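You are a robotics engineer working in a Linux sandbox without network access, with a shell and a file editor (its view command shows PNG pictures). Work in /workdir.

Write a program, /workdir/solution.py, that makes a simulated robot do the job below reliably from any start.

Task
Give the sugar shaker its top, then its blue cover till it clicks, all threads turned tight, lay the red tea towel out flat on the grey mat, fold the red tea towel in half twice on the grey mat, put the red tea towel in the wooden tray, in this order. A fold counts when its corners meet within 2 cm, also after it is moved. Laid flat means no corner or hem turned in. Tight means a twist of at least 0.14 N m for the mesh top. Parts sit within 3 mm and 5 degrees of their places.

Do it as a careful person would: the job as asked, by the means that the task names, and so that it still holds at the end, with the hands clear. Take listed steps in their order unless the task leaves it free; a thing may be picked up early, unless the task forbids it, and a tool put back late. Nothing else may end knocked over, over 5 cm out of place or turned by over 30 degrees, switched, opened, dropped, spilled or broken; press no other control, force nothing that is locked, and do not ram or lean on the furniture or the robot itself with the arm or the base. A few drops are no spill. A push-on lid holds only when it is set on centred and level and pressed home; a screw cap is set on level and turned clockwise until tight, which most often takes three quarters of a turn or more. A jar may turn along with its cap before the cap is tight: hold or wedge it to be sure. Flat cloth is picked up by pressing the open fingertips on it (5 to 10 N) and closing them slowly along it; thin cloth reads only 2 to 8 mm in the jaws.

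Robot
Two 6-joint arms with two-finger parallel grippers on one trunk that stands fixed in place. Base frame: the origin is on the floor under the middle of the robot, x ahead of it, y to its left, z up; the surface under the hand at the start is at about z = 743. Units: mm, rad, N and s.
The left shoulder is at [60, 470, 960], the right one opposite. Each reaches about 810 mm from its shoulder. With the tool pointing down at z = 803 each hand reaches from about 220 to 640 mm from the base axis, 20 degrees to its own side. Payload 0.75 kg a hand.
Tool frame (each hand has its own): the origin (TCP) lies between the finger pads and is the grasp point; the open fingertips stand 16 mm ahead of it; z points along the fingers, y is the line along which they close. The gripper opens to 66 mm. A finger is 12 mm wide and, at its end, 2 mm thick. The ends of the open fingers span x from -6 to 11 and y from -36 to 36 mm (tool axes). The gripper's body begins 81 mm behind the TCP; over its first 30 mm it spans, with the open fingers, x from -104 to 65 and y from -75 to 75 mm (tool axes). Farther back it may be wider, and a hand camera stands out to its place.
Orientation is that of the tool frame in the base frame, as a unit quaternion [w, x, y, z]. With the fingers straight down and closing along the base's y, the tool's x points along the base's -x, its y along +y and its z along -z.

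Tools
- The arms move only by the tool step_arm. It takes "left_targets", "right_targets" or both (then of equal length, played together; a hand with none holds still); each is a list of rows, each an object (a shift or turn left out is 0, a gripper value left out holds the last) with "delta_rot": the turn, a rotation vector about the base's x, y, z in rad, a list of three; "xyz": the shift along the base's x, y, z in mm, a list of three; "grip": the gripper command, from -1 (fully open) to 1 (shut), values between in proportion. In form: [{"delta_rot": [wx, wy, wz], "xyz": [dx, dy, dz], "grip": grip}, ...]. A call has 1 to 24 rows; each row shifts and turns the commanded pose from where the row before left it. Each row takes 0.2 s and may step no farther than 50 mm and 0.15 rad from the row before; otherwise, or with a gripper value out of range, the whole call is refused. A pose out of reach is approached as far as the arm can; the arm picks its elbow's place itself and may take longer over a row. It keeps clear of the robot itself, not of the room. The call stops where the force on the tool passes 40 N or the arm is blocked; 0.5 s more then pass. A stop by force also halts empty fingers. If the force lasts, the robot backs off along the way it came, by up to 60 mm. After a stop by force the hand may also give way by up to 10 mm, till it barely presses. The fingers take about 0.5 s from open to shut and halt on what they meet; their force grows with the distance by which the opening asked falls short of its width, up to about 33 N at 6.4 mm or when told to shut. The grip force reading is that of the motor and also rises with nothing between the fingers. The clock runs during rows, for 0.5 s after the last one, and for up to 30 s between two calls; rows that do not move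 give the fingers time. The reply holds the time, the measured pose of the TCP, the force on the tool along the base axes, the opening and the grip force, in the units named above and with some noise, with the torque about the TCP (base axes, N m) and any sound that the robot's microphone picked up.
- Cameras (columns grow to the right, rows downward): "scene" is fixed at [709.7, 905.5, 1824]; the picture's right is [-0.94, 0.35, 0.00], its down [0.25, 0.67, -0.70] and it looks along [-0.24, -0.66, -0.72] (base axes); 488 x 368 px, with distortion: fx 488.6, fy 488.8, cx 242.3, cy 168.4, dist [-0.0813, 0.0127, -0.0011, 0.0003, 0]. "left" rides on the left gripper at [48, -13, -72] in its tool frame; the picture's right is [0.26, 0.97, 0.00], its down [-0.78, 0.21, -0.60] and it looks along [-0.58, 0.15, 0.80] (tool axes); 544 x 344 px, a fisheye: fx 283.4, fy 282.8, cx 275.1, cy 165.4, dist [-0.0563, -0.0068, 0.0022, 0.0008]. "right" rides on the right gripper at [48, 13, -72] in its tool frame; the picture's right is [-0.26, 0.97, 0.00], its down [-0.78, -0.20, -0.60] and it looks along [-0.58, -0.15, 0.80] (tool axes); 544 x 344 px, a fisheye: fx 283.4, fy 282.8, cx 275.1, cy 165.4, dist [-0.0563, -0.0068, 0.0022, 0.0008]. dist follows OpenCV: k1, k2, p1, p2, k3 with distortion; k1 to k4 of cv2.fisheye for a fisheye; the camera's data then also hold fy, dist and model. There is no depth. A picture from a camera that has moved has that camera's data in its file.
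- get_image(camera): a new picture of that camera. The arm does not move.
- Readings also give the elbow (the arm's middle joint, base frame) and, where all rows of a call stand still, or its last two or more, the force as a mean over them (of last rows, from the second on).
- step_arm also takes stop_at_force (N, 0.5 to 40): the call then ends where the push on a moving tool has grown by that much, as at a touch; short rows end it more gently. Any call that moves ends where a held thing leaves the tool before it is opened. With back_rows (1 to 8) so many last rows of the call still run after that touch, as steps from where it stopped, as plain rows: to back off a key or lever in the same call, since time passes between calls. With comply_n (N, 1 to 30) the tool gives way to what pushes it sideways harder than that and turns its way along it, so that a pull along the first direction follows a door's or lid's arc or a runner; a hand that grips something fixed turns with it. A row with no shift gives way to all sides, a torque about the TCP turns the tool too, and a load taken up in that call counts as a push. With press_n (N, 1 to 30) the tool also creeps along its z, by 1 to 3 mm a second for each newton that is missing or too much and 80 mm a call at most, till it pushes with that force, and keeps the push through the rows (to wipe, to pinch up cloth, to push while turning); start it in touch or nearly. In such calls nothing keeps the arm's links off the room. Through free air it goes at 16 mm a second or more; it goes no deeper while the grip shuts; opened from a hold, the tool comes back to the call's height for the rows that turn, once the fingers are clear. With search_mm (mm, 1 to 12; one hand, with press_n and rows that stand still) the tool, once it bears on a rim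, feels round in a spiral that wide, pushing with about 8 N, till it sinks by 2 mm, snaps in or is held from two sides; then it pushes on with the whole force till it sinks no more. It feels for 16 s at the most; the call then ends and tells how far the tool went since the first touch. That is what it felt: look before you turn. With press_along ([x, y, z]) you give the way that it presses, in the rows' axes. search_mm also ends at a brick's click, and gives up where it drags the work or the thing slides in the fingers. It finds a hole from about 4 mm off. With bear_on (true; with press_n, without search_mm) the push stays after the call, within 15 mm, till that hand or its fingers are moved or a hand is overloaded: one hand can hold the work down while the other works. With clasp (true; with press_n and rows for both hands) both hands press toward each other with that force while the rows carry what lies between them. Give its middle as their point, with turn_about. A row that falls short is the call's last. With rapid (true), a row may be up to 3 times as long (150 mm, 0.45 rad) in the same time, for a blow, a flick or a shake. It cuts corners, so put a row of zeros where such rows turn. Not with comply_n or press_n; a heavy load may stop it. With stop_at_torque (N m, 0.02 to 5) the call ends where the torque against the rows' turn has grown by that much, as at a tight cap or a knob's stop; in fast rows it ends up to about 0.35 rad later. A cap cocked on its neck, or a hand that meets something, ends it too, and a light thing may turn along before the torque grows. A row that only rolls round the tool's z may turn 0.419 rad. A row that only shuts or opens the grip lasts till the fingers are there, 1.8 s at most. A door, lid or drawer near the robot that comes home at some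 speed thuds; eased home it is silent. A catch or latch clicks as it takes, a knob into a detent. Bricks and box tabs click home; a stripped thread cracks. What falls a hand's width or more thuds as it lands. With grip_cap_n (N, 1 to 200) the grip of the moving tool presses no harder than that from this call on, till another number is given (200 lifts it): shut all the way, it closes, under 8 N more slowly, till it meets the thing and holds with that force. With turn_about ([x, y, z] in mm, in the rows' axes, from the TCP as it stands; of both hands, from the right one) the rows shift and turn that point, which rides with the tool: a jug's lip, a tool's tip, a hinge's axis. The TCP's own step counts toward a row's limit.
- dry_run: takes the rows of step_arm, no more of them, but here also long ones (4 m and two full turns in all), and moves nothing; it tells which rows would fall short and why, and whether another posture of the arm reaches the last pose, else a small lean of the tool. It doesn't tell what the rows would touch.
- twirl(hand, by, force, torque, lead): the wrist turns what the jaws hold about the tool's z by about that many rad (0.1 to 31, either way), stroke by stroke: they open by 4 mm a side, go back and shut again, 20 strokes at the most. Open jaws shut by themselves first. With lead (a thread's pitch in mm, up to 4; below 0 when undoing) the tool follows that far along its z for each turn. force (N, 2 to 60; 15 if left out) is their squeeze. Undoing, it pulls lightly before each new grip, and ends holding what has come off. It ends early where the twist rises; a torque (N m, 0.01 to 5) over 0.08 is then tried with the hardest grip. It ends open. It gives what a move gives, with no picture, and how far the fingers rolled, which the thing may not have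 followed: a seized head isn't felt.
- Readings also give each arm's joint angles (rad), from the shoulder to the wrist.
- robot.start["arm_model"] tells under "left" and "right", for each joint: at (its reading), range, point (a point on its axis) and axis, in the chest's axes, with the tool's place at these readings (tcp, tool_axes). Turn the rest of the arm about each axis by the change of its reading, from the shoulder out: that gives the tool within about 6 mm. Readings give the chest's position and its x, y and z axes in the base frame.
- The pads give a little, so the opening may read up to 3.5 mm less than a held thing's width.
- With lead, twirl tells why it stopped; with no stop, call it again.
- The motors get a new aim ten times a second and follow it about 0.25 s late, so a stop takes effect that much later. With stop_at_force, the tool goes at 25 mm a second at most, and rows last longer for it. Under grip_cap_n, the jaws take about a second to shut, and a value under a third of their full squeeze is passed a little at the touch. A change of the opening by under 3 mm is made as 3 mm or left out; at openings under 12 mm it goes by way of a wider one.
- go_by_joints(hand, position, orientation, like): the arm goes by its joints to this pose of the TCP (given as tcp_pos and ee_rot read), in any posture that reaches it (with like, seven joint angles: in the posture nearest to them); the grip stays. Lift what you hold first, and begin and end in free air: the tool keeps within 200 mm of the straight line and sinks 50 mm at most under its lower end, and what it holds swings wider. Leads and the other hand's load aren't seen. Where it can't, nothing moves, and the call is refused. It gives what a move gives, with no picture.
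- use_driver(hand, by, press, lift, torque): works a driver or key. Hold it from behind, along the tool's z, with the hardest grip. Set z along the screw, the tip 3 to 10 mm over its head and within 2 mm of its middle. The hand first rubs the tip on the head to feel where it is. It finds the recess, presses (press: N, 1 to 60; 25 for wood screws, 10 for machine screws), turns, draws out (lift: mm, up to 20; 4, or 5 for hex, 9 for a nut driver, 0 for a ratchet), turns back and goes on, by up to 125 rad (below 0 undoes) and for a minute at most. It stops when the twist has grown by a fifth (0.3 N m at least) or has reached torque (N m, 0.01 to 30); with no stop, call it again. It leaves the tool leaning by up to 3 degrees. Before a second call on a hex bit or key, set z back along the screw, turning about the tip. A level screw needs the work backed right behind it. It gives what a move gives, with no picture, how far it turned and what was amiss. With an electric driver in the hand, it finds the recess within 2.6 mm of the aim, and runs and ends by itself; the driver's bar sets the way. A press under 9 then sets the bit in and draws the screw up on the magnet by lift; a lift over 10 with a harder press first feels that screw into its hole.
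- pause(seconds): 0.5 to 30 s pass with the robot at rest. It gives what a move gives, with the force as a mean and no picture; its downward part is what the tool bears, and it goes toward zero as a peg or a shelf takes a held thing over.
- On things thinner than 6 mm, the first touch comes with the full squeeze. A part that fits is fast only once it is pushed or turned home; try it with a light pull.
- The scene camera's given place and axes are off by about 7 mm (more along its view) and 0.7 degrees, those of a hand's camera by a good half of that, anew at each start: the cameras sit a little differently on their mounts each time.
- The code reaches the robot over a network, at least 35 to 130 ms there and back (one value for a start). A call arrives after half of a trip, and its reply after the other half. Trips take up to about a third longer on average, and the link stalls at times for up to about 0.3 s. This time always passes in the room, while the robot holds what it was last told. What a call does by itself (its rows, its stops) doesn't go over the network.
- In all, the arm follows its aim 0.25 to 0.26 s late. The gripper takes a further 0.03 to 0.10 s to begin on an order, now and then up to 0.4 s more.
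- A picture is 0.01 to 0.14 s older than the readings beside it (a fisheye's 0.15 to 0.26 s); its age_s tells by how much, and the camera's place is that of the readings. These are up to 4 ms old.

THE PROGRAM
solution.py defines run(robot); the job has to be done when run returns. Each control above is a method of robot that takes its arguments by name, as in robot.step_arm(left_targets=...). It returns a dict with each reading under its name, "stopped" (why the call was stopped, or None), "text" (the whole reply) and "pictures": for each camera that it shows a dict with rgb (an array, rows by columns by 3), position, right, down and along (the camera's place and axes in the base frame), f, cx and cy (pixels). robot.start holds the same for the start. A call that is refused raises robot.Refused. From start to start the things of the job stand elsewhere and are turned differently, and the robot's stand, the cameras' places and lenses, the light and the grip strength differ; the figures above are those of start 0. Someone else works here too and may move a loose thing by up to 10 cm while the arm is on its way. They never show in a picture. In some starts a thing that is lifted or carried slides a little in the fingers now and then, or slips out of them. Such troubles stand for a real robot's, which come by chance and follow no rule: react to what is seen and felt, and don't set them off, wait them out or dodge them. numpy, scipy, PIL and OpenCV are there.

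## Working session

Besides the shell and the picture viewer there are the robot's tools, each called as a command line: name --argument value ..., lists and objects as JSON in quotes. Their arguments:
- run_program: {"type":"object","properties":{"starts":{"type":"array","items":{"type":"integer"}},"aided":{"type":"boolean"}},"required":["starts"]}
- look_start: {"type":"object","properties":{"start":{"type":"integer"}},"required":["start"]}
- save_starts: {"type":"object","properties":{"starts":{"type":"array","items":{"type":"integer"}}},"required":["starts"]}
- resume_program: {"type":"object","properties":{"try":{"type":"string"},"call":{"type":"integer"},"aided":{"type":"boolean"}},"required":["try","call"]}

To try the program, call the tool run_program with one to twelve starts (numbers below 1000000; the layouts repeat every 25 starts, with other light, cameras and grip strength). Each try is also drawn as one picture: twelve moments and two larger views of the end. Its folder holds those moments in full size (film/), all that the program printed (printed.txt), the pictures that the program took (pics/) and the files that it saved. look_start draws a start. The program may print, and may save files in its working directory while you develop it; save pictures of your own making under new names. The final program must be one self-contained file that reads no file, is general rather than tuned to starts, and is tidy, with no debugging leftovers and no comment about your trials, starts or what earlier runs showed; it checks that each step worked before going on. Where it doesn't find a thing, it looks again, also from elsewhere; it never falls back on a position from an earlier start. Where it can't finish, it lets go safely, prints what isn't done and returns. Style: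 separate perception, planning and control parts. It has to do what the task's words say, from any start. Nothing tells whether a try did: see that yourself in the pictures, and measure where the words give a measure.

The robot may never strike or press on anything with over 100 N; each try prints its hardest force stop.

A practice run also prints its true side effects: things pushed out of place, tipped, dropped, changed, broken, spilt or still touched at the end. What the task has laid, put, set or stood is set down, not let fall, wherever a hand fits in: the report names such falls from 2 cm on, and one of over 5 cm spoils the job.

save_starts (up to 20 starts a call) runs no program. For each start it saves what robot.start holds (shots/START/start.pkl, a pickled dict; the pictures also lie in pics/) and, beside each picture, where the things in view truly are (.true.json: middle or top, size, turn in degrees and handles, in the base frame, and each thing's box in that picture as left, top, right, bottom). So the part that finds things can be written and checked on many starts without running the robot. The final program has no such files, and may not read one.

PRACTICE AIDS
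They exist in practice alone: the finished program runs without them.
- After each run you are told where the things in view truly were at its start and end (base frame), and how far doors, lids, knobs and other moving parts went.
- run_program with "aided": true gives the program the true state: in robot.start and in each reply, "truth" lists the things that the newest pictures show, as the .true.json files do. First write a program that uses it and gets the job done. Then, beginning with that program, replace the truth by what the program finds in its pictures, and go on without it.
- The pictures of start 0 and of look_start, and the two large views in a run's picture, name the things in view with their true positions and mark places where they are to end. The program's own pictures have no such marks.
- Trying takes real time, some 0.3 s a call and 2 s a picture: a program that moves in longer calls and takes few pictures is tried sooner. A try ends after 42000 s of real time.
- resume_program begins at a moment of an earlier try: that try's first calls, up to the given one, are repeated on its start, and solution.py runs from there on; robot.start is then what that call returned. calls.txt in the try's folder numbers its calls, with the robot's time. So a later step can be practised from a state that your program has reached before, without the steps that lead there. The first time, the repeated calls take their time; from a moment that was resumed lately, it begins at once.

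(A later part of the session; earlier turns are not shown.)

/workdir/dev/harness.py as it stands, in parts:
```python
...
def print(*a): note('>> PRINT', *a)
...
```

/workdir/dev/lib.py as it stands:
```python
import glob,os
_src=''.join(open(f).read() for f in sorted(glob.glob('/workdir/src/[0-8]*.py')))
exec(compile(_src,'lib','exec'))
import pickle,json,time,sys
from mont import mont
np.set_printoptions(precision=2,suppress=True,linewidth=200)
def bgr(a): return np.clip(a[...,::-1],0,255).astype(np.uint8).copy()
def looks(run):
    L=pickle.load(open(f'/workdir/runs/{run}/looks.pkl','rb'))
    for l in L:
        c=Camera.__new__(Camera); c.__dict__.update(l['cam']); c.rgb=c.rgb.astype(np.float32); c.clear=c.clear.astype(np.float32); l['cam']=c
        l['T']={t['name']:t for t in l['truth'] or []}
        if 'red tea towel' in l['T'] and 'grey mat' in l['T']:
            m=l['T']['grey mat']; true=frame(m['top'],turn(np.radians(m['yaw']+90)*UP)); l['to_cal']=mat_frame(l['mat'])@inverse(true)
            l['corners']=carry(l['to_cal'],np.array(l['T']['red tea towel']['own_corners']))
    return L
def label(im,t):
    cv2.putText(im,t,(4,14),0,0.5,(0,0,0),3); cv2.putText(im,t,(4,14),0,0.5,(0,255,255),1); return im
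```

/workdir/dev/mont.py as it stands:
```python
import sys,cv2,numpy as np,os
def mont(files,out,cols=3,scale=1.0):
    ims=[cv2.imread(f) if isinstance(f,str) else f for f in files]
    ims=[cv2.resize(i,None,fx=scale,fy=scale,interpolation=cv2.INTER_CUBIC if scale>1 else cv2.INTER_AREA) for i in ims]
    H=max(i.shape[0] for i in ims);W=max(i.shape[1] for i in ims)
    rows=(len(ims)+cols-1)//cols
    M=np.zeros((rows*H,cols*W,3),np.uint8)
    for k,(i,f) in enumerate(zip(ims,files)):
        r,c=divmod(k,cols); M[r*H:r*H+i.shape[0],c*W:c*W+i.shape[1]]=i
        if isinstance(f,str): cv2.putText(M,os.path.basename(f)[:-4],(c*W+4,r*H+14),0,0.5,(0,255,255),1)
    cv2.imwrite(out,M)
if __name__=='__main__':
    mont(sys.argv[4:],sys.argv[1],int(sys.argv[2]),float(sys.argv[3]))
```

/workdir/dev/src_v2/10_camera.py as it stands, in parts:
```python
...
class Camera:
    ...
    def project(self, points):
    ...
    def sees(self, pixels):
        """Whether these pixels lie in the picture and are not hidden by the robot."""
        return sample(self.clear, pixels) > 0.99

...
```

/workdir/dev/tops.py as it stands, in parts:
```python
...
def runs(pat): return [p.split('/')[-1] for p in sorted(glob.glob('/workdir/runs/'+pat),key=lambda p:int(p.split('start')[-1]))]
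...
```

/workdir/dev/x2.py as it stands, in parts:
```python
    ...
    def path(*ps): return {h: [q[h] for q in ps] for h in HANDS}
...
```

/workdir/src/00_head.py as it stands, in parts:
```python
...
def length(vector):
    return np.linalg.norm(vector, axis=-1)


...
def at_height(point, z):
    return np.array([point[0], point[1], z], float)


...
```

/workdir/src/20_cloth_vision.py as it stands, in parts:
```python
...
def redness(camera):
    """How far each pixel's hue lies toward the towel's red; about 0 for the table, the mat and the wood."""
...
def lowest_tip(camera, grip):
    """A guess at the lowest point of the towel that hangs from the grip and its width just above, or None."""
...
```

View /workdir/view/b.png

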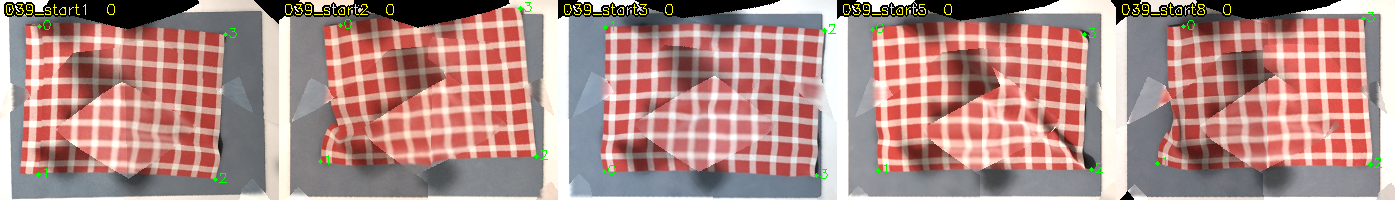

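View /workdir/view/a.png

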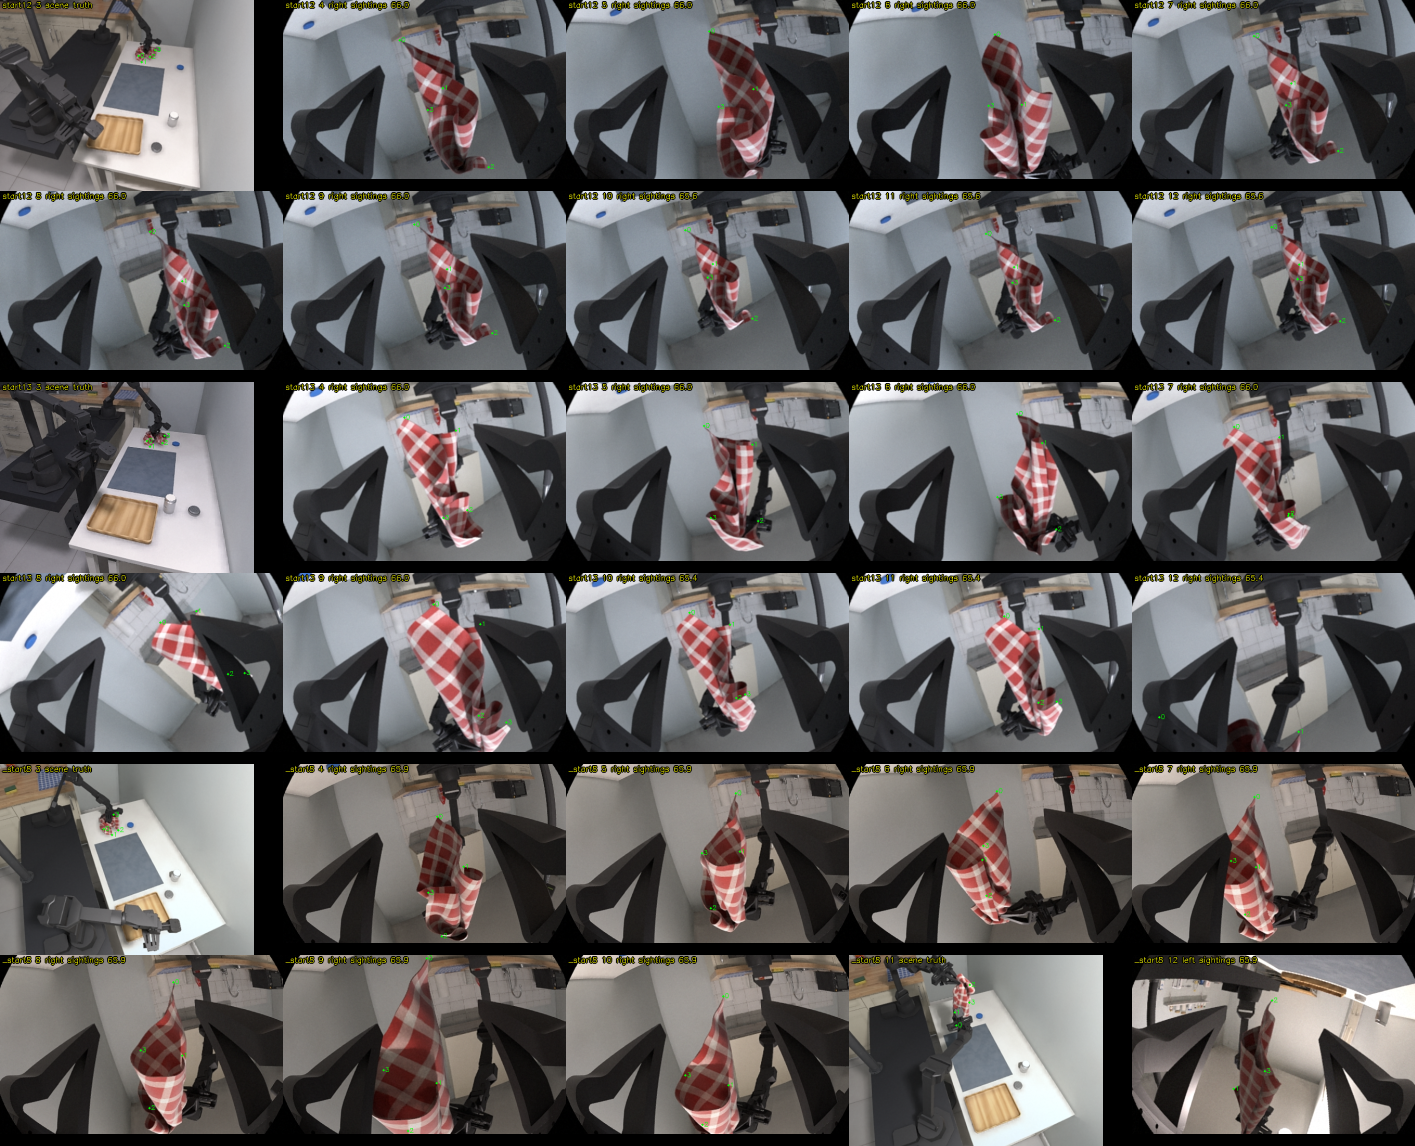

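```bash
cd /workdir/dev; cat > k10.py <<'E'
from lib import *
from tops import runs
import lib
def samples(pats):
    for pat in pats:
      for run in runs(pat):
        for i,l in enumerate(looks(run)):
            if l['tag']=='sightings':
                c=l['corners']; low=c[c[:,2].argmin()]
                yield run,i,l,low
if __name__=='__main__':
  bad=[];n=0;none=0;errs=[]
  for run,i,l,low in samples(sys.argv[1:]):
    cam=l['cam']; f=lowest_tip(cam,at_height(low,1310.)); n+=1
    vis=cam.sees(cam.project(low))
    if f is None: none+=1; e=None
    else: e=f[0]-low; errs.append(length(e))
    if (f is None and vis) or (f is not None and length(e)>14):
        im=bgr(cam.rgb*1.3); u=cam.project(low); cv2.circle(im,tuple(u.astype(int)),4,(0,255,0),1)
        if f: cv2.circle(im,tuple(cam.project(f[0]).astype(int)),6,(255,0,0),2)
        cv2.drawContours(im,cv2.findContours((cam.clear>.5).astype(np.uint8),cv2.RETR_LIST,cv2.CHAIN_APPROX_NONE)[0],-1,(0,255,255),1)
        bad.append(label(im[:260,110:440].copy(),f'{run} {i} {None if e is None else e.round()}'))
  print(n,none,len(bad),np.percentile(errs,[50,80,95]))
  if bad: mont(bad[:24],'/workdir/view/a.png',6,0.75)
E
python3 k10.py '039_start*'
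```

```text
156 4 43 [ 4.74 19.47 44.7 ]
```

View /workdir/view/a.png

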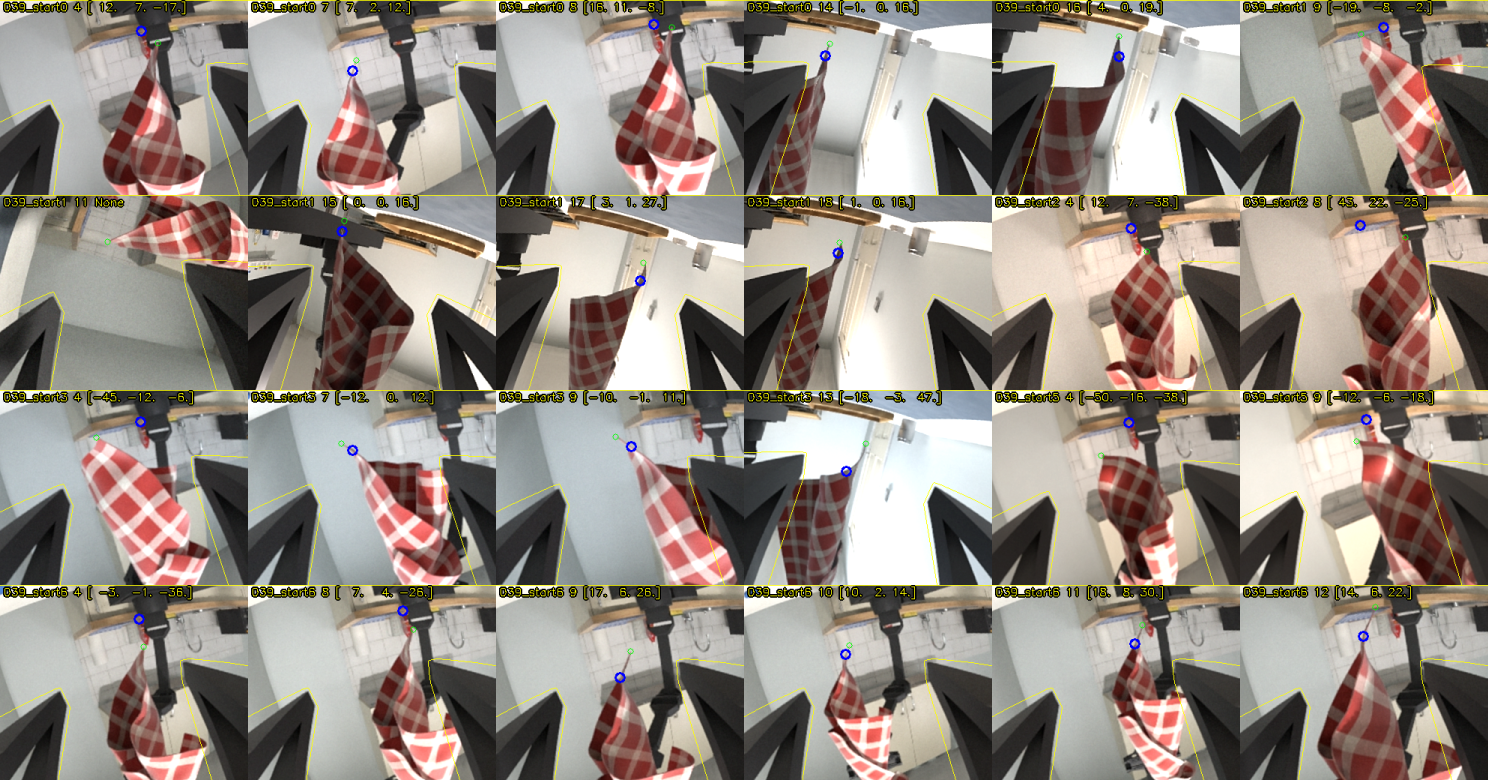

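```bash
cd /workdir/dev; cat > /tmp/q.py <<'E'
import sys; sys.path.insert(0,'/workdir/dev')
from lib import *
ims=[]
for run,i in (('039_start0',4),('039_start3',4),('039_start6',9),('039_start2',8),('039_start3',13),('039_start1',17)):
    l=looks(run)[i]; cam=l['cam']; c=l['corners']; low=c[c[:,2].argmin()]; u=cam.project(low).astype(int)
    x=u[0]-45; y=max(u[1]-45,0); crop=lambda a:cv2.resize(a[y:y+110,x:x+90],None,fx=2.7,fy=2.7,interpolation=cv2.INTER_NEAREST)
    h=redness(cam); r,g,b=np.log(cv2.GaussianBlur(cam.rgb,(0,0),0.7)+10).transpose(2,0,1)
    hv=np.dstack([(h>0.1)*255*0+np.clip((g-b)*600,0,255),np.clip(h*400,0,255),(h>0.1)*255]).astype(np.uint8)
    ims.append(np.vstack([crop(bgr(cam.rgb*1.3)),crop(hv)]))
    print(run,i,cam.position,low)
mont(ims,'/workdir/view/a.png',6,1.0)
E
python3 /tmp/q.py
```

```text
039_start0 4 [ 493.05 -227.05  975.35] [374.3 -30.1 979. ]
039_start3 4 [ 501.09 -245.61  975.34] [445.47 -41.4  969.  ]
039_start6 9 [ 451.28 -224.75  984.95] [ 372.67   -9.9  1007.  ]
039_start2 8 [ 444.86 -203.19 1002.87] [ 331.05   17.43 1005.  ]
039_start3 13 [385.48 303.58 835.04] [435.54  -2.39 846.  ]
039_start1 17 [337.07 306.45 820.88] [429.94  17.23 839.  ]
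```

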